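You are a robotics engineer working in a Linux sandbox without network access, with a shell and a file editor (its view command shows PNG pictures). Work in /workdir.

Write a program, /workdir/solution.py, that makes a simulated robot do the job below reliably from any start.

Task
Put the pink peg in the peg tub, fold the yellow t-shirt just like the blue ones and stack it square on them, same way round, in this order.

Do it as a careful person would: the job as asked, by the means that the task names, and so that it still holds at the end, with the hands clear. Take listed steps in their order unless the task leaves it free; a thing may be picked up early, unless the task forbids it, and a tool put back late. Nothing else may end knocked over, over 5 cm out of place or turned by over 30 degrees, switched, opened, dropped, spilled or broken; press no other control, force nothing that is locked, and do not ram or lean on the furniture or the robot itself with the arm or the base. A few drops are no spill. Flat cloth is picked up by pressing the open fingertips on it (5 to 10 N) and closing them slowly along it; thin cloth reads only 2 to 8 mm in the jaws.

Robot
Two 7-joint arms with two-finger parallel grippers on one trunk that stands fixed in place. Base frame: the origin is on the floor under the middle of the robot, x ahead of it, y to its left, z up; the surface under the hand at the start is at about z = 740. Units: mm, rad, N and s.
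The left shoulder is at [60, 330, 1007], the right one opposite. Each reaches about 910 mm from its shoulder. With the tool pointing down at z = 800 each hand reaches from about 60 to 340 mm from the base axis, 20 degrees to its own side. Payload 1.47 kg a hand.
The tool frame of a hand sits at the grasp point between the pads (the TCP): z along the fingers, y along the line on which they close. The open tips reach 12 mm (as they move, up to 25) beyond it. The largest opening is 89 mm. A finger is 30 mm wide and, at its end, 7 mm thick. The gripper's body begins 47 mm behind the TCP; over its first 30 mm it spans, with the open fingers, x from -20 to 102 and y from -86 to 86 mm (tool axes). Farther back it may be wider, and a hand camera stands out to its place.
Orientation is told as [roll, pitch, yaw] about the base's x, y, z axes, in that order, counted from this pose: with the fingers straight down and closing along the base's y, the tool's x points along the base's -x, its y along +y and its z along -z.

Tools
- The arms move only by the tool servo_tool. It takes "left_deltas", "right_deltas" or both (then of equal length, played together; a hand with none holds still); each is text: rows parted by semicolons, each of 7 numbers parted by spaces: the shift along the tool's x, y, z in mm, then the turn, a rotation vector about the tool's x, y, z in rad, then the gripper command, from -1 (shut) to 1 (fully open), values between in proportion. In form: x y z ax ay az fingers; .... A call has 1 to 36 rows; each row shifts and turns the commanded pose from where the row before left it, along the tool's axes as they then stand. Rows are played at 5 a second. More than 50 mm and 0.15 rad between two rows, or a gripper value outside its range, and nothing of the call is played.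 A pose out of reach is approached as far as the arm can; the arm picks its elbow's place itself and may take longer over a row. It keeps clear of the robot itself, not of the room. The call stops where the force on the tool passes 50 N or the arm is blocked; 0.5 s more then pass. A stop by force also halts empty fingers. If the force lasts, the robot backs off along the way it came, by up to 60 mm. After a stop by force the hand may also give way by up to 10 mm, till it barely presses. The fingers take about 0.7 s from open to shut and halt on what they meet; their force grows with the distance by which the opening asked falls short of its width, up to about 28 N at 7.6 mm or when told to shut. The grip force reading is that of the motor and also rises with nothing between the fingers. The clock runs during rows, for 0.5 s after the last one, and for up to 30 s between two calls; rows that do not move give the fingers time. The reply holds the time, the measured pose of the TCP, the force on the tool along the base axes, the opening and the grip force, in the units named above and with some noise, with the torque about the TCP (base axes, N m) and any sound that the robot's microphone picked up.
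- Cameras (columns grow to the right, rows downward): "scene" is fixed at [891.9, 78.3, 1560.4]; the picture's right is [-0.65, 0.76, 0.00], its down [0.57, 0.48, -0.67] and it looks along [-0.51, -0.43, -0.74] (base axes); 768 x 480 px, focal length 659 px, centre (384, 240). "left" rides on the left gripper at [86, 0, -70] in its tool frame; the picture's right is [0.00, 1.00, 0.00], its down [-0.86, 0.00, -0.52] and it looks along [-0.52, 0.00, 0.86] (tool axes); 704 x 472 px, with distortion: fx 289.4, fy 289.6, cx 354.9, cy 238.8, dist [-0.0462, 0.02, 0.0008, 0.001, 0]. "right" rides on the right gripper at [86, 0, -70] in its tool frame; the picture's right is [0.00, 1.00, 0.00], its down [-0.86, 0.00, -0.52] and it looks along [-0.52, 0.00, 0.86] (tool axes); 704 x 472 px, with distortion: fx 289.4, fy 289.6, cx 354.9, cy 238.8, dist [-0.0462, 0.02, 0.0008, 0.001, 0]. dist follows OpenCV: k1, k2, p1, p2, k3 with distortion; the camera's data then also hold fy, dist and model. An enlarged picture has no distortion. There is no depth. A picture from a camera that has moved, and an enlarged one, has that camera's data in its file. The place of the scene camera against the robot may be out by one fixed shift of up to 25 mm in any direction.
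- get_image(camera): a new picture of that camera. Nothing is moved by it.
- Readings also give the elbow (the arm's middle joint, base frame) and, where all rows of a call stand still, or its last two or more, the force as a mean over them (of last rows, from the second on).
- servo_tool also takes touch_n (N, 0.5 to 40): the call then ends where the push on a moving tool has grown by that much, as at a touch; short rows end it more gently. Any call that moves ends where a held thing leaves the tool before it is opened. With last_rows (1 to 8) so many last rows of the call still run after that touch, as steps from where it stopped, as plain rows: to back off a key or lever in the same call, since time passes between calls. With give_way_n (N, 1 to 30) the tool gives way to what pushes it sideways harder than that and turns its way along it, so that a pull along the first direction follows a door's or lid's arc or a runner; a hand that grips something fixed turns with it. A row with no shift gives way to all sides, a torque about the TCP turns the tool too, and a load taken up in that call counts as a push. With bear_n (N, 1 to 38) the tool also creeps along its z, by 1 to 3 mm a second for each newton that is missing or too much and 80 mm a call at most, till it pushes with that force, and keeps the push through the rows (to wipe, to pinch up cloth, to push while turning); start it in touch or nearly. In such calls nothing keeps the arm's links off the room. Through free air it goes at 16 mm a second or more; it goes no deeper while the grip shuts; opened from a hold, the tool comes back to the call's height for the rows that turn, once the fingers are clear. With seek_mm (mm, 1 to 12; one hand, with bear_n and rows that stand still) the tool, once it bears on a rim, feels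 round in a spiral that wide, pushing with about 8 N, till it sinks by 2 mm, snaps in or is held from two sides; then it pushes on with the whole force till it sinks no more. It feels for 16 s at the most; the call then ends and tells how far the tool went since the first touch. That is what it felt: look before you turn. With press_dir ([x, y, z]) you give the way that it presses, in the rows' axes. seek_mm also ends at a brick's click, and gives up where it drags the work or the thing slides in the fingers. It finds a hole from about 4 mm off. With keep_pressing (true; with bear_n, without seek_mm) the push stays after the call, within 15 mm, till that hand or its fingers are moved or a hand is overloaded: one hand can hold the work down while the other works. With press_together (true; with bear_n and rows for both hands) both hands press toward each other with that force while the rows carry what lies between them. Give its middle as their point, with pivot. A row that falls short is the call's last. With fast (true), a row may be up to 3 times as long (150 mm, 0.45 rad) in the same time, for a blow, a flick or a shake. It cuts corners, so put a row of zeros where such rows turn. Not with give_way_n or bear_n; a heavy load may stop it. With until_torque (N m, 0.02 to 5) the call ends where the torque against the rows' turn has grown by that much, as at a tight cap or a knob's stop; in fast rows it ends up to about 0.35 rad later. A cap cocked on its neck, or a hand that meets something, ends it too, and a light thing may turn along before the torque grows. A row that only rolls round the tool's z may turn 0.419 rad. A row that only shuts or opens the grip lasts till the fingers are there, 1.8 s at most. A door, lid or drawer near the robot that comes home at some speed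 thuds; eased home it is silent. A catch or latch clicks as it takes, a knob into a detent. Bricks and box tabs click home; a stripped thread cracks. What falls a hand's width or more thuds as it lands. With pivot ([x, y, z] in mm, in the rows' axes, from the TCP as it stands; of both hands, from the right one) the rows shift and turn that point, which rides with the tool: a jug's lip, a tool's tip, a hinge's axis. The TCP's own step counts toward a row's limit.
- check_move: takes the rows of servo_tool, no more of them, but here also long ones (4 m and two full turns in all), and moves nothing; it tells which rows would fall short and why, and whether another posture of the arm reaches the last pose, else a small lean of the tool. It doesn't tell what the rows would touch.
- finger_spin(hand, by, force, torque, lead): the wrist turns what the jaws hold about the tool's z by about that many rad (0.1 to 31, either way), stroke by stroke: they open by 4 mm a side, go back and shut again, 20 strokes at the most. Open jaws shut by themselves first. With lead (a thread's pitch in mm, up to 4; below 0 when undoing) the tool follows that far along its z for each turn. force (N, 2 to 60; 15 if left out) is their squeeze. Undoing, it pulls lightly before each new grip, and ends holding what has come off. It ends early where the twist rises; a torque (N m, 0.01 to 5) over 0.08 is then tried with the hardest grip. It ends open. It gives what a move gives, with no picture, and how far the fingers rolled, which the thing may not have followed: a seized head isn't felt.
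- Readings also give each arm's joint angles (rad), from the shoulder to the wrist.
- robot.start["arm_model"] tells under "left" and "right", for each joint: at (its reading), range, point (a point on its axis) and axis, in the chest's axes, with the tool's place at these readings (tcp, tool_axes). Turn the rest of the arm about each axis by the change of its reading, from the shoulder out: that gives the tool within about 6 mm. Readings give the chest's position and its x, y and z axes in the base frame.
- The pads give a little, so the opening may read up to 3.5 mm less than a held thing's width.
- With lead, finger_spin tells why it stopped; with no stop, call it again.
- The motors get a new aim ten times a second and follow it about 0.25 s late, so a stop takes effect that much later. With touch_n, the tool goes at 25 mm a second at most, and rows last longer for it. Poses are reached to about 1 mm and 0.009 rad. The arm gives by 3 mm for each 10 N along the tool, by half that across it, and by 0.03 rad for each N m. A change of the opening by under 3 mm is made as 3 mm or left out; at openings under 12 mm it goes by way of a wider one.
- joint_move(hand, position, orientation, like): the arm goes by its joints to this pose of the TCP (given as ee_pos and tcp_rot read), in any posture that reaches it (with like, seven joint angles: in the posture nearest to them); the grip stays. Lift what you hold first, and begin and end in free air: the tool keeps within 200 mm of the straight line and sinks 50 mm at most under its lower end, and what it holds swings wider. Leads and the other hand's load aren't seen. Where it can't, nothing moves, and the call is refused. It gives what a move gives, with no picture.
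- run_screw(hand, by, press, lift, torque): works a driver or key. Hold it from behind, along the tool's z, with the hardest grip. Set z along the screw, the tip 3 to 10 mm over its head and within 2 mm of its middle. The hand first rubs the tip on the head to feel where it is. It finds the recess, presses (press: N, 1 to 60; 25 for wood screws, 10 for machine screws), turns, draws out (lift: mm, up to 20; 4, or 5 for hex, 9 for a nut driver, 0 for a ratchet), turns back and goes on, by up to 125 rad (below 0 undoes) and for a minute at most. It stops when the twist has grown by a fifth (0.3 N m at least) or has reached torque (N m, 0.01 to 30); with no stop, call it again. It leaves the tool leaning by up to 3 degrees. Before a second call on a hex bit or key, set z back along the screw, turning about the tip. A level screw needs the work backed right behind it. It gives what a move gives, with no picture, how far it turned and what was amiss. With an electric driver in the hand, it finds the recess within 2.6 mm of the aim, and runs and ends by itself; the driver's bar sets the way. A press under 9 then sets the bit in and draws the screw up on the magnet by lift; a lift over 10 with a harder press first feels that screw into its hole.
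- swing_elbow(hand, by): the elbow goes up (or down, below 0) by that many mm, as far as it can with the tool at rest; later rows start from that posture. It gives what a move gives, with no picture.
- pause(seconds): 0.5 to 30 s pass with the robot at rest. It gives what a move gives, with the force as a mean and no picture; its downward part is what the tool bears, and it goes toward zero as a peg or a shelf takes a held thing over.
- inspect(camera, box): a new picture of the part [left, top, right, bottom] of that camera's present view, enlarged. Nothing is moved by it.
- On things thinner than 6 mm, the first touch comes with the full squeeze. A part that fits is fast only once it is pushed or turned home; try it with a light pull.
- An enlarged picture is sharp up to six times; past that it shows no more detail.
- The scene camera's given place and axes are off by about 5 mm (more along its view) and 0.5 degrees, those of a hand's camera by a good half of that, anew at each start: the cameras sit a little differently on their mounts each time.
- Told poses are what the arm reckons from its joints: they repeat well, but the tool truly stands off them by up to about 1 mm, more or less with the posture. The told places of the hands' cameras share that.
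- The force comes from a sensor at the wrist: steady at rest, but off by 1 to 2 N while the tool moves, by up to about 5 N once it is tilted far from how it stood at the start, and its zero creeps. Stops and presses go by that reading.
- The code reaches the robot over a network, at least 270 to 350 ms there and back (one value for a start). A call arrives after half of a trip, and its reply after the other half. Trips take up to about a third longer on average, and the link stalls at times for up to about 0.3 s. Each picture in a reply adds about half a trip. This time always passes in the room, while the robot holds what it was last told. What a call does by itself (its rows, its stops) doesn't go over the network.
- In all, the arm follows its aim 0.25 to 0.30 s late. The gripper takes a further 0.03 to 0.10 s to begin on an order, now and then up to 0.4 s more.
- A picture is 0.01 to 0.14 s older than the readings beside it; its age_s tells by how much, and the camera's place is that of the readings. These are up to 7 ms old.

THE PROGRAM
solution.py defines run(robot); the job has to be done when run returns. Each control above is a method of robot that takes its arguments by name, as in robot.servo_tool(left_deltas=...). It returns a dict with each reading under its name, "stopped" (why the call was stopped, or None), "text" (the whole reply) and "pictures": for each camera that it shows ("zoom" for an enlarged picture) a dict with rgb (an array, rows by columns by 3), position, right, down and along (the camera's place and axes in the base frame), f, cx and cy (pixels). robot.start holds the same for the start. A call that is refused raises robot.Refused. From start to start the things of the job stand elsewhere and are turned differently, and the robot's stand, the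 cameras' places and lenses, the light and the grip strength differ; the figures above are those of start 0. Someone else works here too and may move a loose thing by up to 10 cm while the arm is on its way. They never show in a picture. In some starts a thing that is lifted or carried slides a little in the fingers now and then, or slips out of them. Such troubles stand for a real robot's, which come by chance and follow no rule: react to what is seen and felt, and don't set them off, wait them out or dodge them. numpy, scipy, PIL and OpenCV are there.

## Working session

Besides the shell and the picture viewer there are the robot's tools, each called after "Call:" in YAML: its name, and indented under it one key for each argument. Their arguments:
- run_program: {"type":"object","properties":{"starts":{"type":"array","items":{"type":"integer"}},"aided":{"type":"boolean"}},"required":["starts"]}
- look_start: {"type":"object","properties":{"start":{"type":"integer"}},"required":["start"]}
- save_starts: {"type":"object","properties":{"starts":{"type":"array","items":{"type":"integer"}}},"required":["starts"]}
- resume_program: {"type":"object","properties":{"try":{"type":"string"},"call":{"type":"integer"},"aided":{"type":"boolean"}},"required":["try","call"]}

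Start 0 reads:
time: 0.0
left_ee_pos: [385.9, -65.4, 1068.4]
left_tcp_rot: [0.0, 0.0, -0.002]
left_contact_force: [0.0, 0.0, 0.0]
left_torque: [0.0, 0.0, 0.0]
left_grip_width: 88.9
left_finger_force: 0.0
left_joint angles: [0.81, 0.117, 0.077, 1.611, -0.009, 1.414, -2.255]
left_elbow: [116.0, 265.1, 1291.9]
right_ee_pos: [367.6, -527.4, 1035.8]
right_tcp_rot: [0.0, 0.0, 0.0]
right_contact_force: [0.0, 0.0, 0.0]
right_torque: [0.0, 0.0, 0.0]
right_grip_width: 88.9
right_finger_force: 0.1
right_joint angles: [-1.0, -0.415, 0.36, 2.22, 0.147, 1.314, 2.435]
right_elbow: [35.9, -258.9, 1295.1]
chest position: [-0.1, 0.0, 1007.1]
chest axes: [[1.0, -0.0004, 0.0], [0.0004, 1.0, 0.0], [0.0, 0.0, 1.0]]
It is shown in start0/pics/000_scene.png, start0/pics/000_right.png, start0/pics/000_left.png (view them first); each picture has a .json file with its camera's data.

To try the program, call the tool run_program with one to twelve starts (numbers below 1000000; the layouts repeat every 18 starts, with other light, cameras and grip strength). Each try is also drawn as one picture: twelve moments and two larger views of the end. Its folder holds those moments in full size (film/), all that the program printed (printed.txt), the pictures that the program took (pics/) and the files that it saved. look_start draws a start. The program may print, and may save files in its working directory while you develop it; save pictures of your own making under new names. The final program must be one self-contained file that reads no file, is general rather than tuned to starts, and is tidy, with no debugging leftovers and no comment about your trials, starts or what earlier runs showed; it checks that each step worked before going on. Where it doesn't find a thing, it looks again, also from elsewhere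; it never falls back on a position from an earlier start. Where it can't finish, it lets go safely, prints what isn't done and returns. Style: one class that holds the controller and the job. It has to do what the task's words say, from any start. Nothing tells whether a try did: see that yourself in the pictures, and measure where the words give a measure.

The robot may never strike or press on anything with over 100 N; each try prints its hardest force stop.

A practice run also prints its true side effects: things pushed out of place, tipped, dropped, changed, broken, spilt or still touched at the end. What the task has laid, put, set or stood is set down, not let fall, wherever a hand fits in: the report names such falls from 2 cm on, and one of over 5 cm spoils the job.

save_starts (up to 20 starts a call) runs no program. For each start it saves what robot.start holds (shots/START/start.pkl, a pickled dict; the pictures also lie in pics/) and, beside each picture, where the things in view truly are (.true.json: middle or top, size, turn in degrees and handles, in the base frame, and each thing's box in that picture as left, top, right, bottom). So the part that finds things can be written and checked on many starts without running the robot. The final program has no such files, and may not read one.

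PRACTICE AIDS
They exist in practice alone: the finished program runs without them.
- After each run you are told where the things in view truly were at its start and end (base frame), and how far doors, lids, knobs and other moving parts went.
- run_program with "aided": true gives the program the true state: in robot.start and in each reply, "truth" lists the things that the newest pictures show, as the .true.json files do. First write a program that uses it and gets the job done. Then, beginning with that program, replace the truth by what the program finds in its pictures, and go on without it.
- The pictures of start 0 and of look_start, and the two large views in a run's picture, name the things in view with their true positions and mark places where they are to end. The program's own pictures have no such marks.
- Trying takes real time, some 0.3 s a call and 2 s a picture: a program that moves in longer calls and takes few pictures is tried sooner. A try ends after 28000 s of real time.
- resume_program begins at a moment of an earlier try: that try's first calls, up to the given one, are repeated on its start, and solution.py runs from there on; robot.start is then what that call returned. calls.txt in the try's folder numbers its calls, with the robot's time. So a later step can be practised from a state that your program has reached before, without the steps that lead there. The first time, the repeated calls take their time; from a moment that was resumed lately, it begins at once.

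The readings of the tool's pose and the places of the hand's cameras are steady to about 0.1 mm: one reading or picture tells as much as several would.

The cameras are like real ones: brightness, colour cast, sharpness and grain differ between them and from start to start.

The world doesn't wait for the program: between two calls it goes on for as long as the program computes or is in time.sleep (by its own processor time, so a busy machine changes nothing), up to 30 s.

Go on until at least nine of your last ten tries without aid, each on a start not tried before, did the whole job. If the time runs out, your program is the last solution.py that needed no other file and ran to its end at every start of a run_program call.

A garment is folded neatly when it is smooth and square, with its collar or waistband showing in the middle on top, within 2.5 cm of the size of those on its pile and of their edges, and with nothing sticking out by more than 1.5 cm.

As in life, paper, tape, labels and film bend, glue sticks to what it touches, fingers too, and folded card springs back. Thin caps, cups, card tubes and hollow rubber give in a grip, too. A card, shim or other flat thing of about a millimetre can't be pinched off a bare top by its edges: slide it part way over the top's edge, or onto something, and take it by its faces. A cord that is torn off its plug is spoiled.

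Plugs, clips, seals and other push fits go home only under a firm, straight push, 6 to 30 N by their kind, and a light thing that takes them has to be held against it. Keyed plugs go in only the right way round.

```bash
cd /workdir; ls -laR . | head -50; cat start0/pics/*.json; nproc; free -g; python3 -c "import cv2, scipy, numpy; print(cv2.__version__, scipy.__version__, numpy.__version__)"
```

```text
.:
total 16
drwxr-xr-x  4 agent agent 4096 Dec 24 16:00 .
drwxr-xr-x 22 root  root  4096 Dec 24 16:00 ..
drwxr-xr-x  2 agent agent 4096 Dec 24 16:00 pics
drwxr-xr-x  3 agent agent 4096 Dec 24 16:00 start0

./pics:
total 8
drwxr-xr-x 2 agent agent 4096 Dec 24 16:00 .
drwxr-xr-x 4 agent agent 4096 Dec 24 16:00 ..

./start0:
total 12
drwxr-xr-x 3 agent agent 4096 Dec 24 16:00 .
drwxr-xr-x 4 agent agent 4096 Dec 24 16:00 ..
drwxr-xr-x 2 agent agent 4096 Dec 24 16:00 pics

./start0/pics:
total 1312
drwxr-xr-x 2 agent agent   4096 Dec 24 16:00 .
drwxr-xr-x 3 agent agent   4096 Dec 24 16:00 ..
-rw-r--r-- 1 agent agent    263 Jan  1  1970 000_left.json
-rw-r--r-- 1 agent agent 366782 Jan  1  1970 000_left.png
-rw-r--r-- 1 agent agent    271 Jan  1  1970 000_right.json
-rw-r--r-- 1 agent agent 441465 Jan  1  1970 000_right.png
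-rw-r--r-- 1 agent agent    195 Jan  1  1970 000_scene.json
-rw-r--r-- 1 agent agent 508617 Jan  1  1970 000_scene.png
{"position": [299.2, -65.5, 1137.5], "right": [0.0011, 1.0, -0.0], "down": [0.856, -0.0008, 0.517], "along": [0.517, -0.0006, -0.856], "f": 289.4, "cx": 354.9, "cy": 238.8, "fy": 289.6, "dist": [-0.0462, 0.02, 0.0008, 0.001, 0], "model": "radial", "age_s": 0.097}{"position": [282.3, -527.4, 1105.9], "right": [-0.0001, 1.0, -0.0008], "down": [0.8559, 0.0006, 0.5172], "along": [0.5172, -0.0006, -0.8559], "f": 289.4, "cx": 354.9, "cy": 238.8, "fy": 289.6, "dist": [-0.0462, 0.02, 0.0008, 0.001, 0], "model": "radial", "age_s": 0.116}{"position": [891.9, 78.3, 1560.4], "right": [-0.6463, 0.7631, 0.0], "down": [0.5661, 0.4795, -0.6705], "along": [-0.5117, -0.4334, -0.7419], "f": 659.4, "cx": 384.0, "cy": 240.0, "age_s": 0.115}2
               total        used        free      shared  buff/cache   available
Mem:               3           0           3           0           0           3
Swap:              0           0           0
4.12.0 1.16.1 2.3.5
```

View /workdir/start0/pics/000_scene.png

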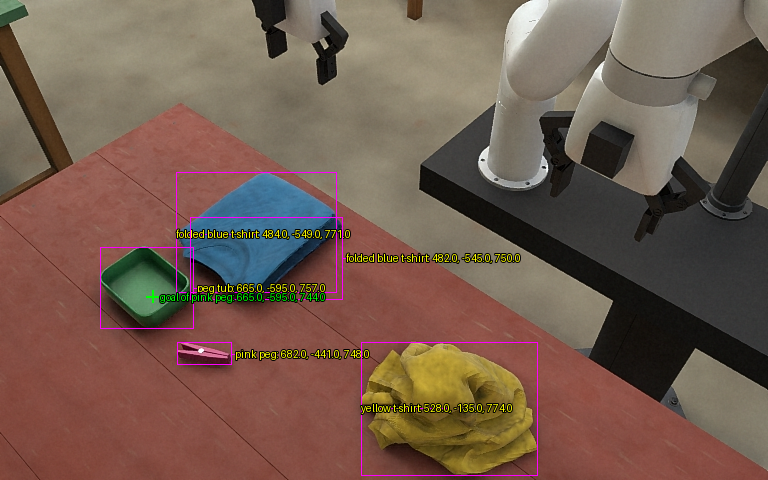

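View /workdir/start0/pics/000_left.png

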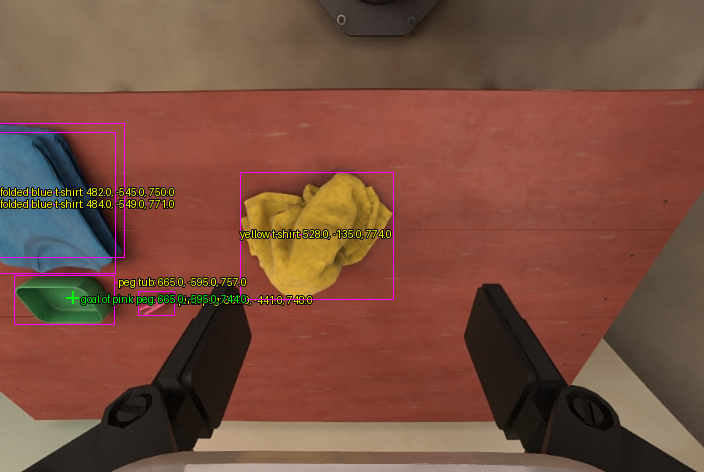

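View /workdir/start0/pics/000_right.png

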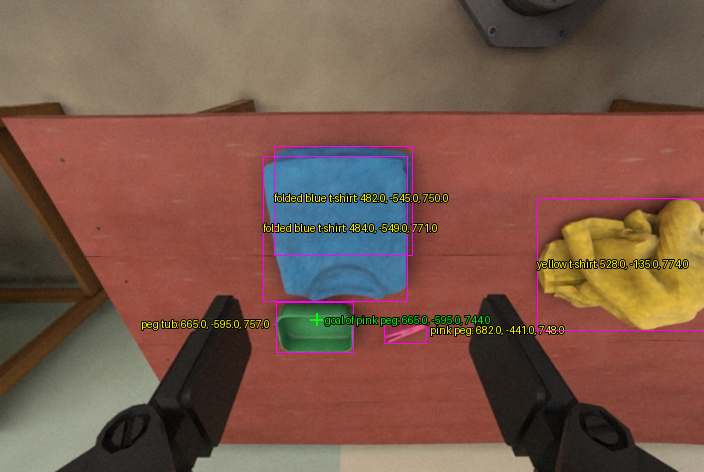

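Call:
save_starts:
  starts: [0,1,2,3,4,5,6,7,8,9,10,11,12,13,14,15,16,17]

```text
shots/0: start.pkl, pics/000_scene.true.json, pics/000_right.true.json, pics/000_left.true.json
shots/1: start.pkl, pics/000_scene.true.json, pics/000_right.true.json, pics/000_left.true.json
shots/2: start.pkl, pics/000_scene.true.json, pics/000_right.true.json, pics/000_left.true.json
shots/3: start.pkl, pics/000_scene.true.json, pics/000_right.true.json, pics/000_left.true.json
shots/4: start.pkl, pics/000_scene.true.json, pics/000_right.true.json, pics/000_left.true.json
shots/5: start.pkl, pics/000_scene.true.json, pics/000_right.true.json, pics/000_left.true.json
shots/6: start.pkl, pics/000_scene.true.json, pics/000_right.true.json, pics/000_left.true.json
shots/7: start.pkl, pics/000_scene.true.json, pics/000_right.true.json, pics/000_left.true.json
shots/8: start.pkl, pics/000_scene.true.json, pics/000_right.true.json, pics/000_left.true.json
shots/9: start.pkl, pics/000_scene.true.json, pics/000_right.true.json, pics/000_left.true.json
shots/10: start.pkl, pics/000_scene.true.json, pics/000_right.true.json, pics/000_left.true.json
shots/11: start.pkl, pics/000_scene.true.json, pics/000_right.true.json, pics/000_left.true.json
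shots/12: start.pkl, pics/000_scene.true.json, pics/000_right.true.json, pics/000_left.true.json
shots/13: start.pkl, pics/000_scene.true.json, pics/000_right.true.json, pics/000_left.true.json
shots/14: start.pkl, pics/000_scene.true.json, pics/000_right.true.json, pics/000_left.true.json
shots/15: start.pkl, pics/000_scene.true.json, pics/000_right.true.json, pics/000_left.true.json
shots/16: start.pkl, pics/000_scene.true.json, pics/000_right.true.json, pics/000_left.true.json
shots/17: start.pkl, pics/000_scene.true.json, pics/000_right.true.json, pics/000_left.true.json
```

```bash
cd /workdir; ls -R shots/0; cat shots/0/pics/000_scene.true.json; python3 -c "
import pickle
s=pickle.load(open('shots/0/start.pkl','rb'))
for k,v in s.items():
    if k=='pictures': print({c:list(p.keys()) for c,p in v.items()})
    else: print(k,v)
"
python3 - <<'E'
import cv2,numpy as np
for part,(a,b) in enumerate([(0,9),(9,18)]):
    ims=[cv2.imread(f'shots/{i}/pics/000_scene.png') for i in range(a,b)]
    ims=[cv2.putText(cv2.resize(im,(640,400)),str(i),(5,25),0,1,(255,255,255),2) for i,im in zip(range(a,b),ims)]
    cv2.imwrite(f'/tmp/m{part}.png',np.vstack([np.hstack(ims[j*3:j*3+3]) for j in range(3)]))
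E
```

```text
shots/0:
pics
start.pkl

shots/0/pics:
000_left.json
000_left.png
000_left.true.json
000_right.json
000_right.png
000_right.true.json
000_scene.json
000_scene.png
000_scene.true.json
{"time_s": 0.0, "things": [{"name": "pink peg", "centre": [682.0, -441.0, 748.0], "size": [74.0, 18.0, 16.0], "yaw": 118.0, "tilt": 0, "foot_top_z": [740.0, 756.0], "box": [177, 342, 231, 364]}, {"name": "tee peg tub", "top": [665.0, -595.0, 744.0], "size": [119.0, 84.0], "yaw": -90.0}, {"name": "yellow t-shirt", "centre": [528.0, -135.0, 774.0], "corners": [[477.0, -231.0, 749.0], [613.0, -196.0, 742.0], [498.0, -11.0, 745.0], [437.0, -75.0, 753.0]], "top_z": 860.0, "own_corners": [[465.0, -108.0, 742.0], [516.0, -130.0, 741.0], [518.0, -232.0, 741.0], [505.0, -36.0, 745.0]], "lies_open": 0.21, "neck": [610.0, -175.0, 742.0], "box": [361, 342, 537, 475]}, {"name": "folded blue t-shirt", "centre": [484.0, -549.0, 771.0], "size": [189.0, 229.0, 21.0], "yaw": -88.0, "tilt": 0, "foot_top_z": [761.0, 782.0], "box": [176, 172, 336, 292]}, {"name": "folded blue t-shirt", "centre": [482.0, -545.0, 750.0], "size": [189.0, 229.0, 21.0], "yaw": -91.0, "tilt": 0, "foot_top_z": [738.0, 762.0], "box": [190, 217, 342, 299]}, {"name": "peg tub", "centre": [665.0, -595.0, 757.0], "size": [125.0, 90.0, 35.0], "yaw": -90.0, "tilt": 0, "foot_top_z": [740.0, 775.0], "box": [100, 247, 193, 328]}]}stopped None
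text time: 0.0
left_ee_pos: [385.9, -65.4, 1068.4]
left_tcp_rot: [0.0, 0.0, -0.002]
left_contact_force: [0.0, 0.0, 0.0]
left_torque: [0.0, 0.0, 0.0]
left_grip_width: 88.9
left_finger_force: 0.0
left_joint angles: [0.81, 0.117, 0.077, 1.611, -0.009, 1.414, -2.255]
left_elbow: [116.0, 265.1, 1291.9]
right_ee_pos: [367.6, -527.4, 1035.8]
right_tcp_rot: [0.0, 0.0, 0.0]
right_contact_force: [0.0, 0.0, 0.0]
right_torque: [0.0, 0.0, 0.0]
right_grip_width: 88.9
right_finger_force: 0.1
right_joint angles: [-1.0, -0.415, 0.36, 2.22, 0.147, 1.314, 2.435]
right_elbow: [35.9, -258.9, 1295.1]
chest position: [-0.1, 0.0, 1007.1]
chest axes: [[1.0, -0.0004, 0.0], [0.0004, 1.0, 0.0], [0.0, 0.0, 1.0]]
time 0.0
left_ee_pos [385.9, -65.4, 1068.4]
left_tcp_rot [0.0, 0.0, -0.002]
left_contact_force [0.0, 0.0, 0.0]
left_torque [0.0, 0.0, 0.0]
left_grip_width 88.9
left_finger_force 0.0
left_joint angles [0.81, 0.117, 0.077, 1.611, -0.009, 1.414, -2.255]
left_elbow [116.0, 265.1, 1291.9]
right_ee_pos [367.6, -527.4, 1035.8]
right_tcp_rot [0.0, 0.0, 0.0]
right_contact_force [0.0, 0.0, 0.0]
right_torque [0.0, 0.0, 0.0]
right_grip_width 88.9
right_finger_force 0.1
right_joint angles [-1.0, -0.415, 0.36, 2.22, 0.147, 1.314, 2.435]
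right_elbow [35.9, -258.9, 1295.1]
chest position [-0.1, 0.0, 1007.1]
chest axes [[1.0, -0.0004, 0.0], [0.0004, 1.0, 0.0], [0.0, 0.0, 1.0]]
{'scene': ['position', 'right', 'down', 'along', 'f', 'cx', 'cy', 'age_s', 'rgb'], 'right': ['position', 'right', 'down', 'along', 'f', 'cx', 'cy', 'fy', 'dist', 'model', 'age_s', 'rgb'], 'left': ['position', 'right', 'down', 'along', 'f', 'cx', 'cy', 'fy', 'dist', 'model', 'age_s', 'rgb']}
arm_model {'left': {'at': [0.81053, 0.11624, 0.07662, 1.61164, -0.00925, 1.41424, -2.25427], 'range': [[-3.05433, 3.05433], [-2.02458, 2.05949], [-3.05433, 3.05433], [-0.05236, 3.15905], [-3.05433, 3.05433], [-1.65806, 3.10669], [-3.05433, 3.05433]], 'point': [[60.0, 330.0, 0.0], [60.0, 330.0, 0.0], [83.4, 305.4, 291.0], [116.3, 264.9, 285.0], [337.9, -6.5, 308.1], [337.9, -6.5, 308.1], [385.9, -65.4, 211.1]], 'axis': [[0.0, 0.0, -1.0], [0.7246, 0.6891, 0.0], [-0.0799, 0.084, -0.9933], [0.7749, 0.632, -0.0089], [-0.6232, 0.7664, 0.156], [0.7759, 0.6309, 0.0003], [-0.0002, -0.0003, 1.0]], 'slides': [False, False, False, False, False, False, False], 'tcp': [385.9, -65.4, 61.3], 'tool_axes': [[-1.0, 0.0009, -0.0002], [0.0009, 1.0, 0.0003], [0.0002, 0.0003, -1.0]]}, 'right': {'at': [-1.00007, -0.41504, 0.35867, 2.22058, 0.14678, 1.31458, 2.43404], 'range': [[-3.05433, 3.05433], [-2.02458, 2.05949], [-3.05433, 3.05433], [-0.05236, 3.15905], [-3.05433, 3.05433], [-1.65806, 3.10669], [-3.05433, 3.05433]], 'point': [[60.0, -330.0, 0.0], [60.0, -330.0, 0.0], [-3.8, -230.6, 268.1], [36.0, -258.5, 288.0], [310.1, -477.7, 275.4], [310.1, -477.7, 275.4], [367.9, -527.1, 178.5]], 'axis': [[0.0, 0.0, 1.0], [0.8415, 0.5402, 0.0], [-0.2178, 0.3393, 0.9151], [0.6144, 0.7762, -0.1415], [0.7356, -0.6284, -0.2531], [0.6495, 0.7603, -0.0001], [0.0003, -0.0003, -1.0]],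 'slides': [False, False, False, False, False, False, False], 'tcp': [367.9, -527.2, 28.7], 'tool_axes': [[-1.0, -0.0006, -0.0003], [-0.0005, 1.0, -0.0003], [0.0003, -0.0003, -1.0]]}}
```

View /tmp/m0.png

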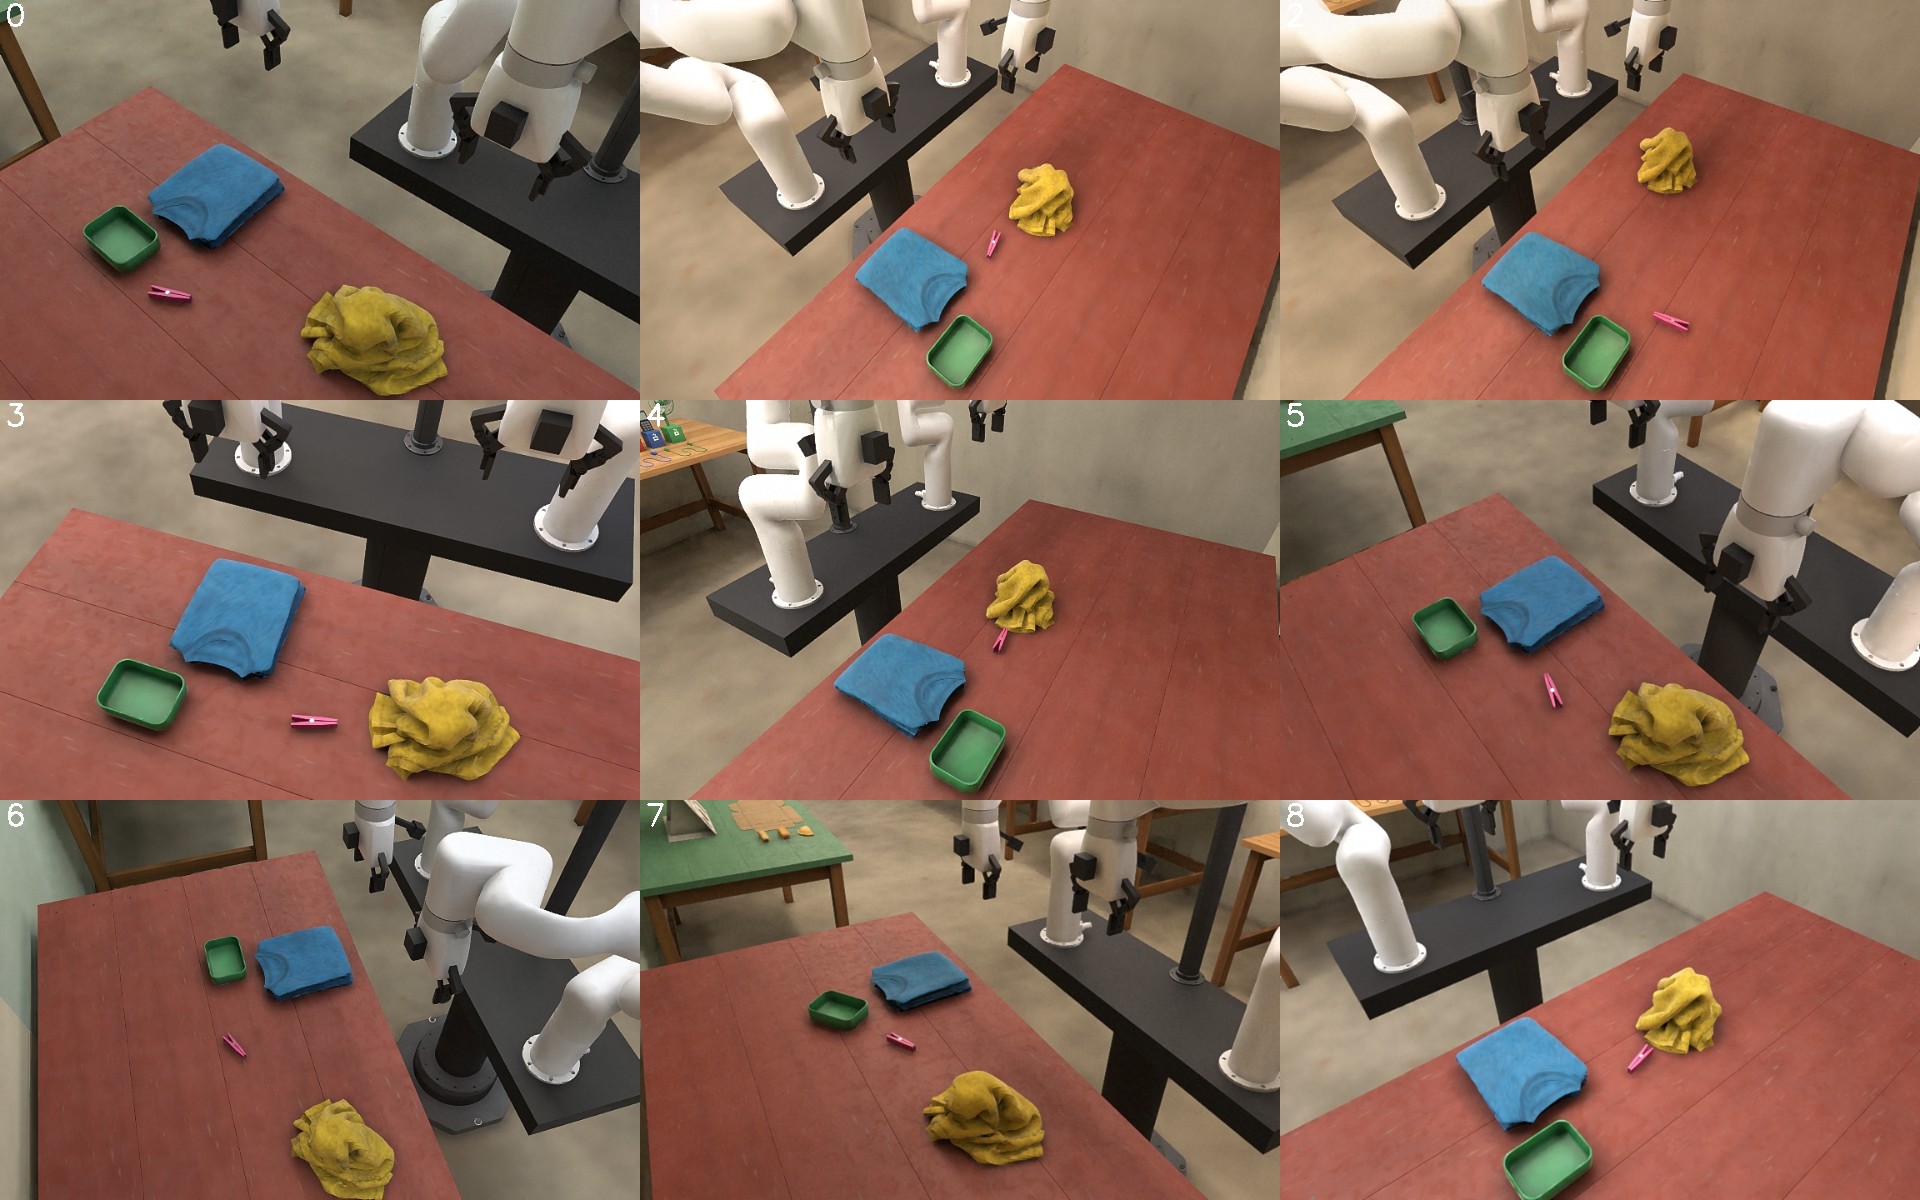

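View /tmp/m1.png

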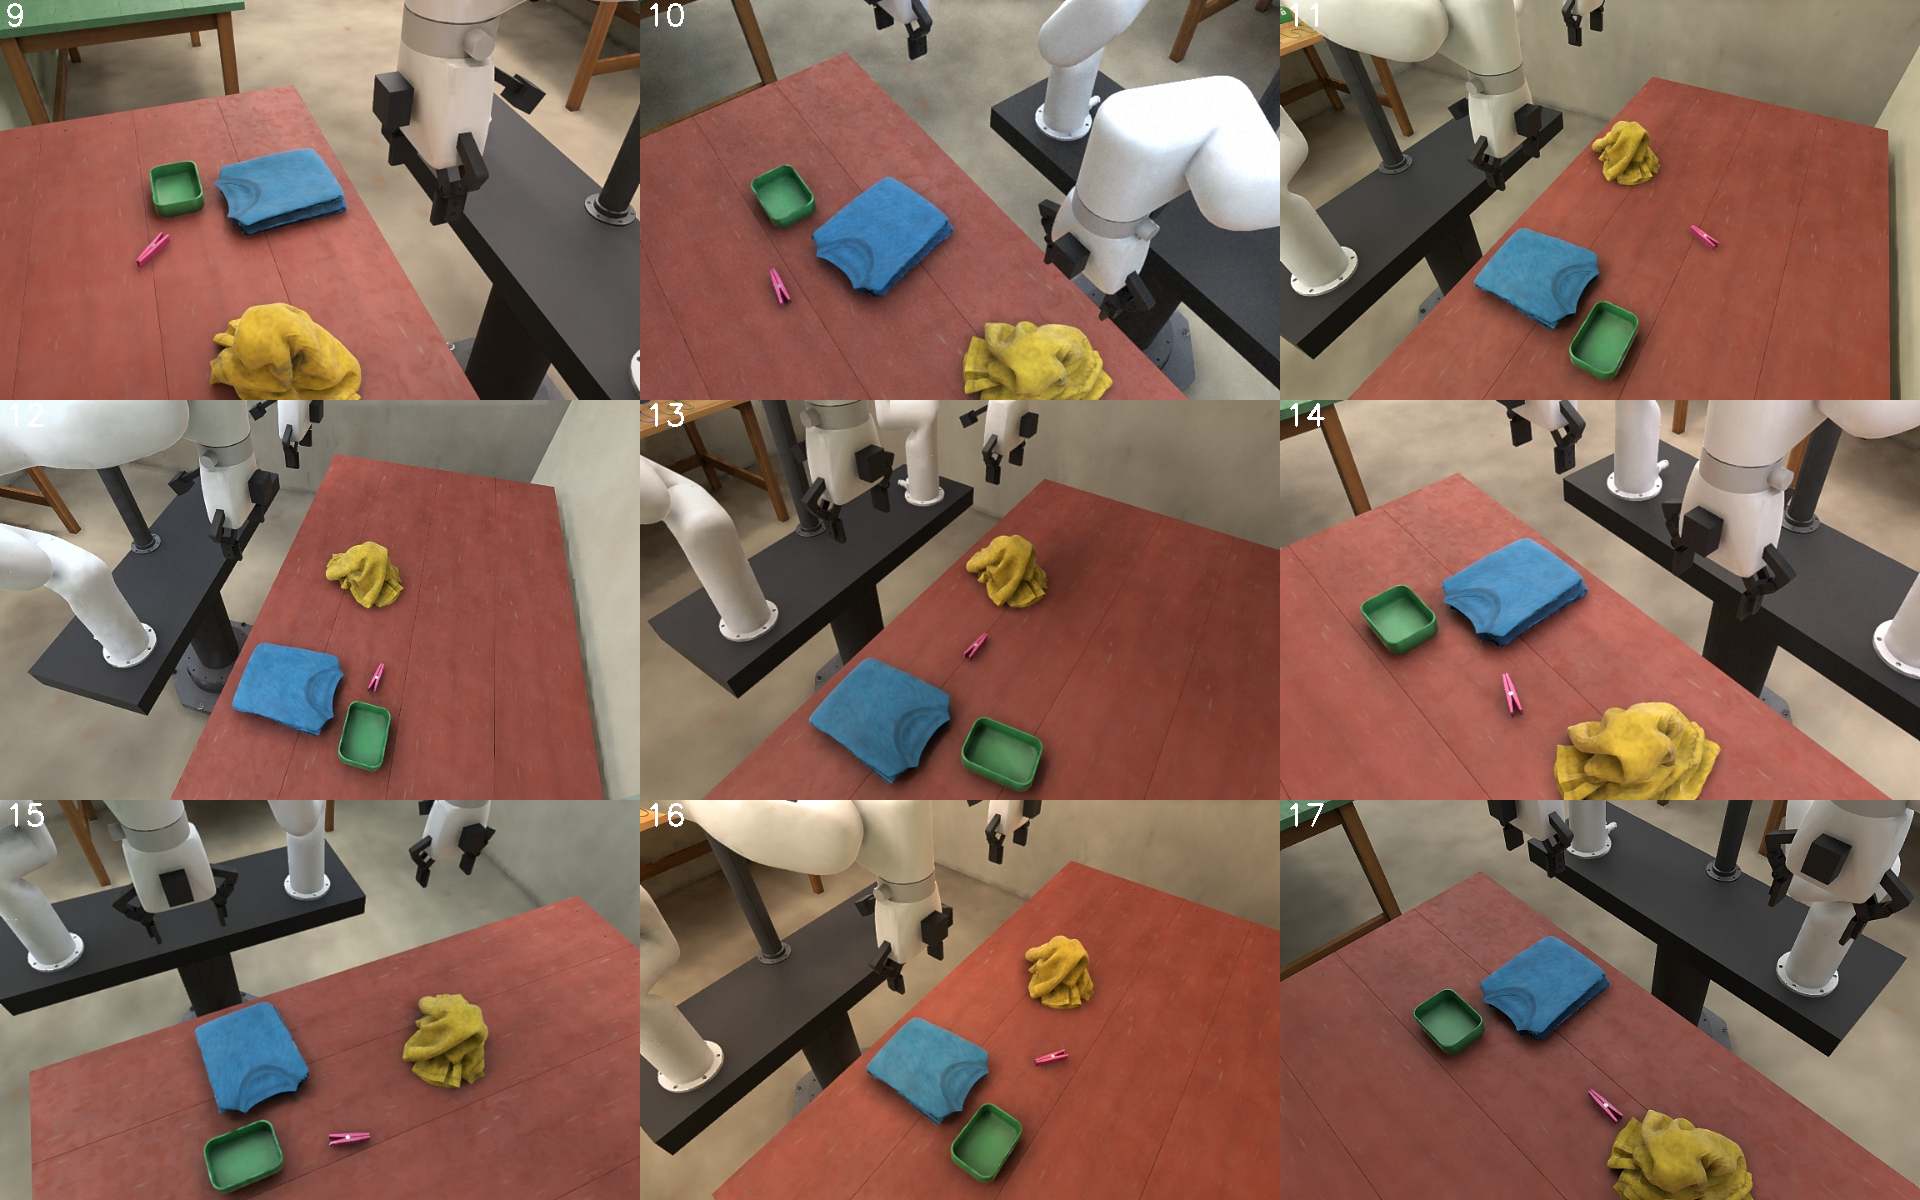

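```bash
cd /workdir; python3 - <<'E'
import json,pickle,numpy as np
for i in range(18):
    T={}
    for c in ['scene','left','right']:
        for t in json.load(open(f'shots/{i}/pics/000_{c}.true.json'))['things']:
            T[t['name']+str(round(t.get('centre',[0,0,0])[2]/5) if 'blue' in t['name'] else '')]=t
    s=pickle.load(open(f'shots/{i}/start.pkl','rb'))
    print('---',i,s['left_ee_pos'],s['left_tcp_rot'],s['right_ee_pos'],s['right_tcp_rot'],s['chest position'],s['chest axes'][0],np.round(s['pictures']['scene']['position']),s['pictures']['scene']['f'],s['pictures']['left']['f'],s['arm_model']['left']['point'][0])
    for k,t in T.items():
        if k=='tee peg tub': continue
        print('   ',k,{a:b for a,b in t.items() if a not in('name','box','corners','tilt')})
E
```

```text
--- 0 [385.9, -65.4, 1068.4] [0.0, 0.0, -0.002] [367.6, -527.4, 1035.8] [0.0, 0.0, 0.0] [-0.1, 0.0, 1007.1] [1.0, -0.0004, 0.0] [ 892.   78. 1560.] 659.4 289.4 [60.0, 330.0, 0.0]
    pink peg {'centre': [682.0, -441.0, 748.0], 'size': [74.0, 18.0, 16.0], 'yaw': 118.0, 'foot_top_z': [740.0, 756.0]}
    yellow t-shirt {'centre': [528.0, -135.0, 774.0], 'top_z': 860.0, 'own_corners': [[465.0, -108.0, 742.0], [516.0, -130.0, 741.0], [518.0, -232.0, 741.0], [505.0, -36.0, 745.0]], 'lies_open': 0.21, 'neck': [610.0, -175.0, 742.0]}
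    folded blue t-shirt154 {'centre': [484.0, -549.0, 771.0], 'size': [189.0, 229.0, 21.0], 'yaw': -88.0, 'foot_top_z': [761.0, 782.0]}
    folded blue t-shirt150 {'centre': [482.0, -545.0, 750.0], 'size': [189.0, 229.0, 21.0], 'yaw': -91.0, 'foot_top_z': [738.0, 762.0]}
    peg tub {'centre': [665.0, -595.0, 757.0], 'size': [125.0, 90.0, 35.0], 'yaw': -90.0, 'foot_top_z': [740.0, 775.0]}
--- 1 [454.7, 90.0, 1047.6] [0.0, -0.002, 0.004] [368.6, -280.4, 1082.8] [0.0, 0.0, 0.0] [0.2, 0.1, 1006.9] [1.0, -0.0004, 0.0] [ 814. -560. 1563.] 456.7 289.4 [60.0, 330.0, 0.0]
    pink peg {'centre': [572.0, -147.0, 748.0], 'size': [74.0, 18.0, 16.0], 'yaw': -72.0, 'foot_top_z': [740.0, 756.0]}
    yellow t-shirt {'centre': [597.0, 47.0, 774.0], 'top_z': 860.0, 'own_corners': [[531.0, 65.0, 742.0], [584.0, 50.0, 741.0], [600.0, -51.0, 741.0], [561.0, 142.0, 745.0]], 'lies_open': 0.21, 'neck': [684.0, 18.0, 742.0]}
    folded blue t-shirt154 {'centre': [483.0, -333.0, 771.0], 'size': [189.0, 229.0, 21.0], 'yaw': -89.0, 'foot_top_z': [761.0, 782.0]}
    folded blue t-shirt150 {'centre': [481.0, -330.0, 750.0], 'size': [189.0, 229.0, 21.0], 'yaw': -91.0, 'foot_top_z': [738.0, 762.0]}
--- 2 [452.3, 98.4, 1039.4] [0.0, 0.0, 0.0] [418.6, -283.3, 1053.9] [0.0, 0.0, -0.002] [-0.0, -0.0, 1007.0] [1.0, -0.0004, 0.0] [ 838. -638. 1531.] 475.1 289.4 [60.0, 330.0, 0.0]
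    pink peg {'centre': [751.0, -253.0, 748.0], 'size': [74.0, 18.0, 16.0], 'yaw': -169.0, 'foot_top_z': [740.0, 756.0]}
    yellow t-shirt {'centre': [519.0, 163.0, 774.0], 'top_z': 860.0, 'own_corners': [[451.0, 175.0, 742.0], [506.0, 164.0, 741.0], [530.0, 66.0, 741.0], [475.0, 254.0, 745.0]], 'lies_open': 0.21, 'neck': [608.0, 142.0, 742.0]}
    folded blue t-shirt154 {'centre': [482.0, -333.0, 771.0], 'size': [189.0, 229.0, 21.0], 'yaw': -89.0, 'foot_top_z': [761.0, 782.0]}
    folded blue t-shirt150 {'centre': [480.0, -330.0, 750.0], 'size': [189.0, 229.0, 21.0], 'yaw': -91.0, 'foot_top_z': [738.0, 762.0]}
    peg tub {'centre': [665.0, -395.0, 757.0], 'size': [125.0, 90.0, 35.0], 'yaw': -90.0, 'foot_top_z': [740.0, 775.0]}
--- 3 [350.1, 175.6, 1097.3] [0.0, 0.0, -0.001] [416.0, -202.7, 1072.8] [0.0, 0.0, -0.002] [-0.0, 0.2, 1007.2] [1.0, -0.0004, 0.0] [ 933.   80. 1580.] 659.4 289.4 [60.0, 330.0, 0.0]
    pink peg {'centre': [618.0, -19.0, 748.0], 'size': [74.0, 18.0, 16.0], 'yaw': 106.0, 'foot_top_z': [740.0, 756.0]}
    yellow t-shirt {'centre': [563.0, 171.0, 774.0], 'top_z': 860.0, 'own_corners': [[501.0, 200.0, 742.0], [551.0, 176.0, 741.0], [549.0, 74.0, 741.0], [544.0, 270.0, 745.0]], 'lies_open': 0.21, 'neck': [644.0, 127.0, 742.0]}
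    folded blue t-shirt154 {'centre': [482.0, -207.0, 771.0], 'size': [189.0, 229.0, 21.0], 'yaw': -89.0, 'foot_top_z': [761.0, 782.0]}
    folded blue t-shirt150 {'centre': [480.0, -204.0, 750.0], 'size': [189.0, 229.0, 21.0], 'yaw': -92.0, 'foot_top_z': [738.0, 762.0]}
    peg tub {'centre': [665.0, -295.0, 757.0], 'size': [125.0, 90.0, 35.0], 'yaw': -90.0, 'foot_top_z': [740.0, 775.0]}
--- 4 [385.5, 69.8, 1102.0] [0.0, 0.0, 0.0] [403.1, -394.2, 1091.1] [0.0, 0.0, 0.0] [0.0, 0.0, 1006.9] [1.0, 0.0, 0.0] [ 841. -845. 1376.] 477.7 289.4 [60.0, 330.0, 0.0]
    pink peg {'centre': [590.0, -218.0, 748.0], 'size': [74.0, 18.0, 16.0], 'yaw': 98.0, 'foot_top_z': [740.0, 756.0]}
    yellow t-shirt {'centre': [573.0, -65.0, 774.0], 'top_z': 860.0, 'own_corners': [[509.0, -39.0, 742.0], [561.0, -61.0, 741.0], [564.0, -163.0, 741.0], [549.0, 33.0, 745.0]], 'lies_open': 0.2, 'neck': [656.0, -105.0, 742.0]}
    folded blue t-shirt154 {'centre': [483.0, -433.0, 771.0], 'size': [189.0, 229.0, 21.0], 'yaw': -89.0, 'foot_top_z': [761.0, 782.0]}
    folded blue t-shirt150 {'centre': [481.0, -430.0, 750.0], 'size': [189.0, 229.0, 21.0], 'yaw': -91.0, 'foot_top_z': [738.0, 762.0]}
    peg tub {'centre': [665.0, -495.0, 757.0], 'size': [125.0, 90.0, 35.0], 'yaw': -90.0, 'foot_top_z': [740.0, 775.0]}
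--- 5 [421.4, 191.0, 1005.7] [0.002, 0.002, 0.0] [364.8, -141.3, 1110.7] [0.0, 0.0, 0.0] [-0.1, -0.1, 1007.0] [1.0, -0.0004, 0.0] [ 841.  411. 1512.] 569.9 289.4 [60.0, 330.0, 0.0]
    pink peg {'centre': [632.0, 1.0, 748.0], 'size': [74.0, 18.0, 16.0], 'yaw': -107.0, 'foot_top_z': [740.0, 756.0]}
    yellow t-shirt {'centre': [520.0, 200.0, 774.0], 'top_z': 860.0, 'own_corners': [[452.0, 210.0, 742.0], [507.0, 201.0, 741.0], [534.0, 103.0, 741.0], [474.0, 290.0, 745.0]], 'lies_open': 0.21, 'neck': [610.0, 181.0, 742.0]}
    folded blue t-shirt154 {'centre': [533.0, -183.0, 771.0], 'size': [189.0, 229.0, 21.0], 'yaw': -89.0, 'foot_top_z': [761.0, 782.0]}
    folded blue t-shirt150 {'centre': [531.0, -180.0, 750.0], 'size': [189.0, 229.0, 21.0], 'yaw': -91.0, 'foot_top_z': [738.0, 762.0]}
--- 6 [383.9, 258.5, 1091.4] [0.0, 0.002, 0.0] [388.6, -46.2, 1061.8] [0.0, 0.0, 0.0] [-0.1, -0.1, 1007.0] [1.0, -0.0004, 0.0] [ 718.  756. 1857.] 659.4 289.4 [60.0, 330.0, 0.0]
    pink peg {'centre': [740.0, 101.0, 748.0], 'size': [74.0, 18.0, 16.0], 'yaw': 116.0, 'foot_top_z': [740.0, 756.0]}
    yellow t-shirt {'centre': [580.0, 397.0, 774.0], 'top_z': 860.0, 'own_corners': [[514.0, 415.0, 742.0], [567.0, 400.0, 741.0], [583.0, 299.0, 741.0], [544.0, 492.0, 745.0]], 'lies_open': 0.21, 'neck': [667.0, 368.0, 742.0]}
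    folded blue t-shirt154 {'centre': [533.0, -83.0, 771.0], 'size': [189.0, 229.0, 21.0], 'yaw': -89.0, 'foot_top_z': [761.0, 782.0]}
    folded blue t-shirt150 {'centre': [531.0, -80.0, 750.0], 'size': [189.0, 229.0, 21.0], 'yaw': -91.0, 'foot_top_z': [738.0, 762.0]}
--- 7 [366.4, 136.7, 1080.4] [0.0, 0.0, -0.004] [412.9, -209.4, 1018.1] [0.0, 0.0, 0.0] [-0.1, -0.1, 1007.1] [1.0, -0.0004, 0.0] [ 984.  815. 1516.] 659.4 289.4 [60.0, 330.0, 0.0]
    pink peg {'centre': [670.0, -84.0, 748.0], 'size': [74.0, 18.0, 16.0], 'yaw': 117.0, 'foot_top_z': [740.0, 756.0]}
    yellow t-shirt {'centre': [629.0, 201.0, 774.0], 'top_z': 860.0, 'own_corners': [[561.0, 212.0, 742.0], [616.0, 202.0, 741.0], [641.0, 104.0, 741.0], [584.0, 291.0, 745.0]], 'lies_open': 0.21, 'neck': [718.0, 180.0, 742.0]}
    folded blue t-shirt154 {'centre': [542.0, -285.0, 771.0], 'size': [189.0, 229.0, 21.0], 'yaw': -87.0, 'foot_top_z': [761.0, 782.0]}
    folded blue t-shirt150 {'centre': [541.0, -280.0, 750.0], 'size': [189.0, 229.0, 21.0], 'yaw': -90.0, 'foot_top_z': [738.0, 762.0]}
    peg tub {'centre': [760.0, -252.0, 757.0], 'size': [125.0, 90.0, 35.0], 'yaw': -54.0, 'foot_top_z': [740.0, 775.0]}
--- 8 [443.3, 132.6, 1014.2] [0.0, 0.0, -0.002] [335.4, -202.0, 1115.2] [0.002, 0.0, -0.002] [-0.1, 0.0, 1007.1] [1.0, -0.0004, 0.0] [1078. -506. 1413.] 519.4 289.4 [60.0, 330.0, 0.0]
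    pink peg {'centre': [695.0, -85.0, 748.0], 'size': [74.0, 18.0, 16.0], 'yaw': -76.0, 'foot_top_z': [740.0, 756.0]}
    yellow t-shirt {'centre': [658.0, 74.0, 774.0], 'top_z': 860.0, 'own_corners': [[591.0, 88.0, 742.0], [645.0, 76.0, 741.0], [666.0, -24.0, 741.0], [617.0, 166.0, 745.0]], 'lies_open': 0.21, 'neck': [746.0, 49.0, 742.0]}
    folded blue t-shirt154 {'centre': [583.0, -283.0, 771.0], 'size': [189.0, 229.0, 21.0], 'yaw': -89.0, 'foot_top_z': [761.0, 782.0]}
    folded blue t-shirt150 {'centre': [581.0, -280.0, 750.0], 'size': [189.0, 229.0, 21.0], 'yaw': -91.0, 'foot_top_z': [738.0, 762.0]}
--- 9 [424.6, 184.6, 1082.9] [0.0, 0.001, 0.0] [345.5, -611.2, 1111.8] [0.001, 0.0, -0.002] [0.2, -0.0, 1007.1] [1.0, -0.0004, 0.0] [ 648.  564. 1426.] 652.2 289.4 [60.0, 330.0, 0.0]
    pink peg {'centre': [725.0, -152.0, 748.0], 'size': [74.0, 18.0, 16.0], 'yaw': 47.0, 'foot_top_z': [740.0, 756.0]}
    yellow t-shirt {'centre': [573.0, 137.0, 774.0], 'top_z': 860.0, 'own_corners': [[506.0, 151.0, 742.0], [560.0, 139.0, 741.0], [581.0, 39.0, 741.0], [532.0, 229.0, 745.0]], 'lies_open': 0.21, 'neck': [661.0, 112.0, 742.0]}
--- 10 [458.2, 65.2, 1007.6] [0.0, 0.0, -0.002] [410.2, -410.4, 1072.0] [0.002, 0.002, 0.0] [-0.1, -0.0, 1007.0] [1.0, -0.0004, 0.0] [ 777.  224. 1592.] 634.7 289.4 [60.0, 330.0, 0.0]
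    pink peg {'centre': [759.0, -321.0, 748.0], 'size': [74.0, 18.0, 16.0], 'yaw': -96.0, 'foot_top_z': [740.0, 756.0]}
    yellow t-shirt {'centre': [502.0, 63.0, 774.0], 'top_z': 860.0, 'own_corners': [[434.0, 52.0, 742.0], [489.0, 60.0, 741.0], [545.0, -25.0, 741.0], [430.0, 134.0, 745.0]], 'lies_open': 0.21, 'neck': [593.0, 73.0, 742.0]}
    folded blue t-shirt154 {'centre': [561.0, -300.0, 771.0], 'size': [189.0, 229.0, 21.0], 'yaw': -78.0, 'foot_top_z': [761.0, 782.0]}
    folded blue t-shirt150 {'centre': [560.0, -291.0, 750.0], 'size': [189.0, 229.0, 21.0], 'yaw': -81.0, 'foot_top_z': [738.0, 762.0]}
    peg tub {'centre': [665.0, -495.0, 757.0], 'size': [125.0, 90.0, 35.0], 'yaw': -90.0, 'foot_top_z': [740.0, 775.0]}
--- 11 [369.0, 280.0, 1098.4] [0.002, 0.002, -0.002] [448.7, -111.9, 1020.3] [0.0, 0.0, -0.002] [-0.0, 0.1, 1007.1] [1.0, -0.0004, 0.0] [ 803. -500. 1433.] 470.2 289.4 [60.0, 330.0, 0.0]
    pink peg {'centre': [748.0, 137.0, 748.0], 'size': [74.0, 18.0, 16.0], 'yaw': 157.0, 'foot_top_z': [740.0, 756.0]}
    yellow t-shirt {'centre': [462.0, 324.0, 774.0], 'top_z': 860.0, 'own_corners': [[394.0, 317.0, 742.0], [449.0, 322.0, 741.0], [499.0, 233.0, 741.0], [395.0, 399.0, 745.0]], 'lies_open': 0.21, 'neck': [554.0, 327.0, 742.0]}
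    folded blue t-shirt154 {'centre': [483.0, -133.0, 771.0], 'size': [189.0, 229.0, 21.0], 'yaw': -89.0, 'foot_top_z': [761.0, 782.0]}
    folded blue t-shirt150 {'centre': [481.0, -130.0, 750.0], 'size': [189.0, 229.0, 21.0], 'yaw': -91.0, 'foot_top_z': [738.0, 762.0]}
    peg tub {'centre': [665.0, -195.0, 757.0], 'size': [125.0, 90.0, 35.0], 'yaw': -90.0, 'foot_top_z': [740.0, 775.0]}
--- 12 [379.2, 99.9, 1068.9] [0.0, 0.0, 0.0] [394.2, -242.7, 1114.8] [0.0, -0.002, -0.002] [0.1, -0.1, 1007.0] [1.0, -0.0004, 0.0] [ 648. -663. 1550.] 454.0 289.4 [60.0, 330.0, 0.0]
    pink peg {'centre': [665.0, -254.0, 748.0], 'size': [74.0, 18.0, 16.0], 'yaw': 80.0, 'foot_top_z': [740.0, 756.0]}
    yellow t-shirt {'centre': [575.0, 43.0, 774.0], 'top_z': 860.0, 'own_corners': [[511.0, 17.0, 742.0], [563.0, 38.0, 741.0], [637.0, -33.0, 741.0], [489.0, 96.0, 745.0]], 'lies_open': 0.21, 'neck': [661.0, 73.0, 742.0]}
    folded blue t-shirt154 {'centre': [483.0, -333.0, 771.0], 'size': [189.0, 229.0, 21.0], 'yaw': -89.0, 'foot_top_z': [761.0, 782.0]}
    folded blue t-shirt150 {'centre': [481.0, -330.0, 750.0], 'size': [189.0, 229.0, 21.0], 'yaw': -91.0, 'foot_top_z': [738.0, 762.0]}
--- 13 [444.0, 130.5, 1031.4] [-0.002, 0.0, 0.0] [395.2, -240.1, 1093.2] [0.0, 0.0, 0.0] [-0.0, -0.2, 1007.1] [1.0, -0.0004, 0.0] [ 816. -606. 1459.] 506.8 289.4 [60.0, 330.0, 0.0]
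    pink peg {'centre': [535.0, -108.0, 748.0], 'size': [74.0, 18.0, 16.0], 'yaw': 88.0, 'foot_top_z': [740.0, 756.0]}
    yellow t-shirt {'centre': [477.0, 130.0, 774.0], 'top_z': 860.0, 'own_corners': [[413.0, 102.0, 742.0], [465.0, 123.0, 741.0], [540.0, 55.0, 741.0], [389.0, 181.0, 745.0]], 'lies_open': 0.21, 'neck': [563.0, 161.0, 742.0]}
    folded blue t-shirt154 {'centre': [486.0, -350.0, 771.0], 'size': [189.0, 229.0, 21.0], 'yaw': -88.0, 'foot_top_z': [761.0, 782.0]}
    folded blue t-shirt150 {'centre': [485.0, -346.0, 750.0], 'size': [189.0, 229.0, 21.0], 'yaw': -90.0, 'foot_top_z': [738.0, 762.0]}
--- 14 [434.4, 158.6, 1015.3] [0.0, 0.0, -0.002] [436.3, -154.6, 1055.7] [0.0, -0.002, -0.003] [-0.0, 0.0, 1006.9] [1.0, -0.0004, 0.0] [ 854.  397. 1464.] 659.4 289.4 [60.0, 330.0, 0.0]
    pink peg {'centre': [613.0, -46.0, 748.0], 'size': [74.0, 18.0, 16.0], 'yaw': -112.0, 'foot_top_z': [740.0, 756.0]}
    yellow t-shirt {'centre': [555.0, 164.0, 774.0], 'top_z': 860.0, 'own_corners': [[491.0, 138.0, 742.0], [543.0, 159.0, 741.0], [616.0, 88.0, 741.0], [469.0, 218.0, 745.0]], 'lies_open': 0.21, 'neck': [642.0, 193.0, 742.0]}
    folded blue t-shirt154 {'centre': [481.0, -224.0, 771.0], 'size': [189.0, 229.0, 21.0], 'yaw': -89.0, 'foot_top_z': [761.0, 782.0]}
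    folded blue t-shirt150 {'centre': [480.0, -221.0, 750.0], 'size': [189.0, 229.0, 21.0], 'yaw': -92.0, 'foot_top_z': [738.0, 762.0]}
    peg tub {'centre': [665.0, -295.0, 757.0], 'size': [125.0, 90.0, 35.0], 'yaw': -90.0, 'foot_top_z': [740.0, 775.0]}
--- 15 [435.7, 470.2, 1011.7] [0.0, 0.0, 0.0] [462.8, -10.3, 1078.8] [0.0, 0.0, 0.0] [-0.1, 0.0, 1007.0] [1.0, 0.0, 0.0] [ 990.  -24. 1552.] 526.8 289.4 [60.0, 330.0, 0.0]
    pink peg {'centre': [755.0, 141.0, 748.0], 'size': [74.0, 18.0, 16.0], 'yaw': 73.0, 'foot_top_z': [740.0, 756.0]}
    yellow t-shirt {'centre': [642.0, 419.0, 774.0], 'top_z': 860.0, 'own_corners': [[574.0, 410.0, 742.0], [629.0, 417.0, 741.0], [683.0, 330.0, 741.0], [572.0, 492.0, 745.0]], 'lies_open': 0.21, 'neck': [733.0, 426.0, 742.0]}
    folded blue t-shirt154 {'centre': [531.0, 23.0, 771.0], 'size': [189.0, 229.0, 21.0], 'yaw': -87.0, 'foot_top_z': [761.0, 782.0]}
    folded blue t-shirt150 {'centre': [530.0, 27.0, 750.0], 'size': [189.0, 229.0, 21.0], 'yaw': -90.0, 'foot_top_z': [738.0, 762.0]}
    peg tub {'centre': [715.0, -45.0, 757.0], 'size': [125.0, 90.0, 35.0], 'yaw': -90.0, 'foot_top_z': [740.0, 775.0]}
--- 16 [396.9, 357.2, 1056.5] [0.0, 0.0, 0.0] [462.0, -23.9, 1030.7] [0.0, 0.0, 0.0] [-0.2, 0.1, 1007.0] [1.0, 0.0, 0.0] [ 789. -347. 1483.] 476.9 289.4 [60.0, 330.0, 0.0]
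    pink peg {'centre': [672.0, 144.0, 748.0], 'size': [74.0, 18.0, 16.0], 'yaw': -125.0, 'foot_top_z': [740.0, 756.0]}
    yellow t-shirt {'centre': [566.0, 385.0, 774.0], 'top_z': 860.0, 'own_corners': [[497.0, 389.0, 742.0], [553.0, 385.0, 741.0], [588.0, 289.0, 741.0], [512.0, 470.0, 745.0]], 'lies_open': 0.21, 'neck': [657.0, 374.0, 742.0]}
    folded blue t-shirt154 {'centre': [482.0, -34.0, 771.0], 'size': [189.0, 229.0, 21.0], 'yaw': -87.0, 'foot_top_z': [761.0, 782.0]}
    folded blue t-shirt150 {'centre': [481.0, -30.0, 750.0], 'size': [189.0, 229.0, 21.0], 'yaw': -90.0, 'foot_top_z': [738.0, 762.0]}
    peg tub {'centre': [665.0, -95.0, 757.0], 'size': [125.0, 90.0, 35.0], 'yaw': -90.0, 'foot_top_z': [740.0, 775.0]}
--- 17 [341.5, 361.1, 1114.7] [0.0, 0.0, -0.002] [461.8, -28.8, 1067.6] [0.0, 0.0, 0.0] [-0.0, -0.1, 1006.9] [1.0, -0.0004, 0.0] [ 834.  483. 1523.] 577.1 289.4 [60.0, 330.0, 0.0]
    pink peg {'centre': [579.0, 237.0, 748.0], 'size': [74.0, 18.0, 16.0], 'yaw': -91.0, 'foot_top_z': [740.0, 756.0]}
    yellow t-shirt {'centre': [578.0, 397.0, 774.0], 'top_z': 860.0, 'own_corners': [[512.0, 420.0, 742.0], [565.0, 400.0, 741.0], [572.0, 299.0, 741.0], [549.0, 494.0, 745.0]], 'lies_open': 0.21, 'neck': [662.0, 361.0, 742.0]}
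    folded blue t-shirt154 {'centre': [483.0, -33.0, 771.0], 'size': [189.0, 229.0, 21.0], 'yaw': -89.0, 'foot_top_z': [761.0, 782.0]}
    folded blue t-shirt150 {'centre': [481.0, -30.0, 750.0], 'size': [189.0, 229.0, 21.0], 'yaw': -91.0, 'foot_top_z': [738.0, 762.0]}
    peg tub {'centre': [665.0, -95.0, 757.0], 'size': [125.0, 90.0, 35.0], 'yaw': -90.0, 'foot_top_z': [740.0, 775.0]}
```

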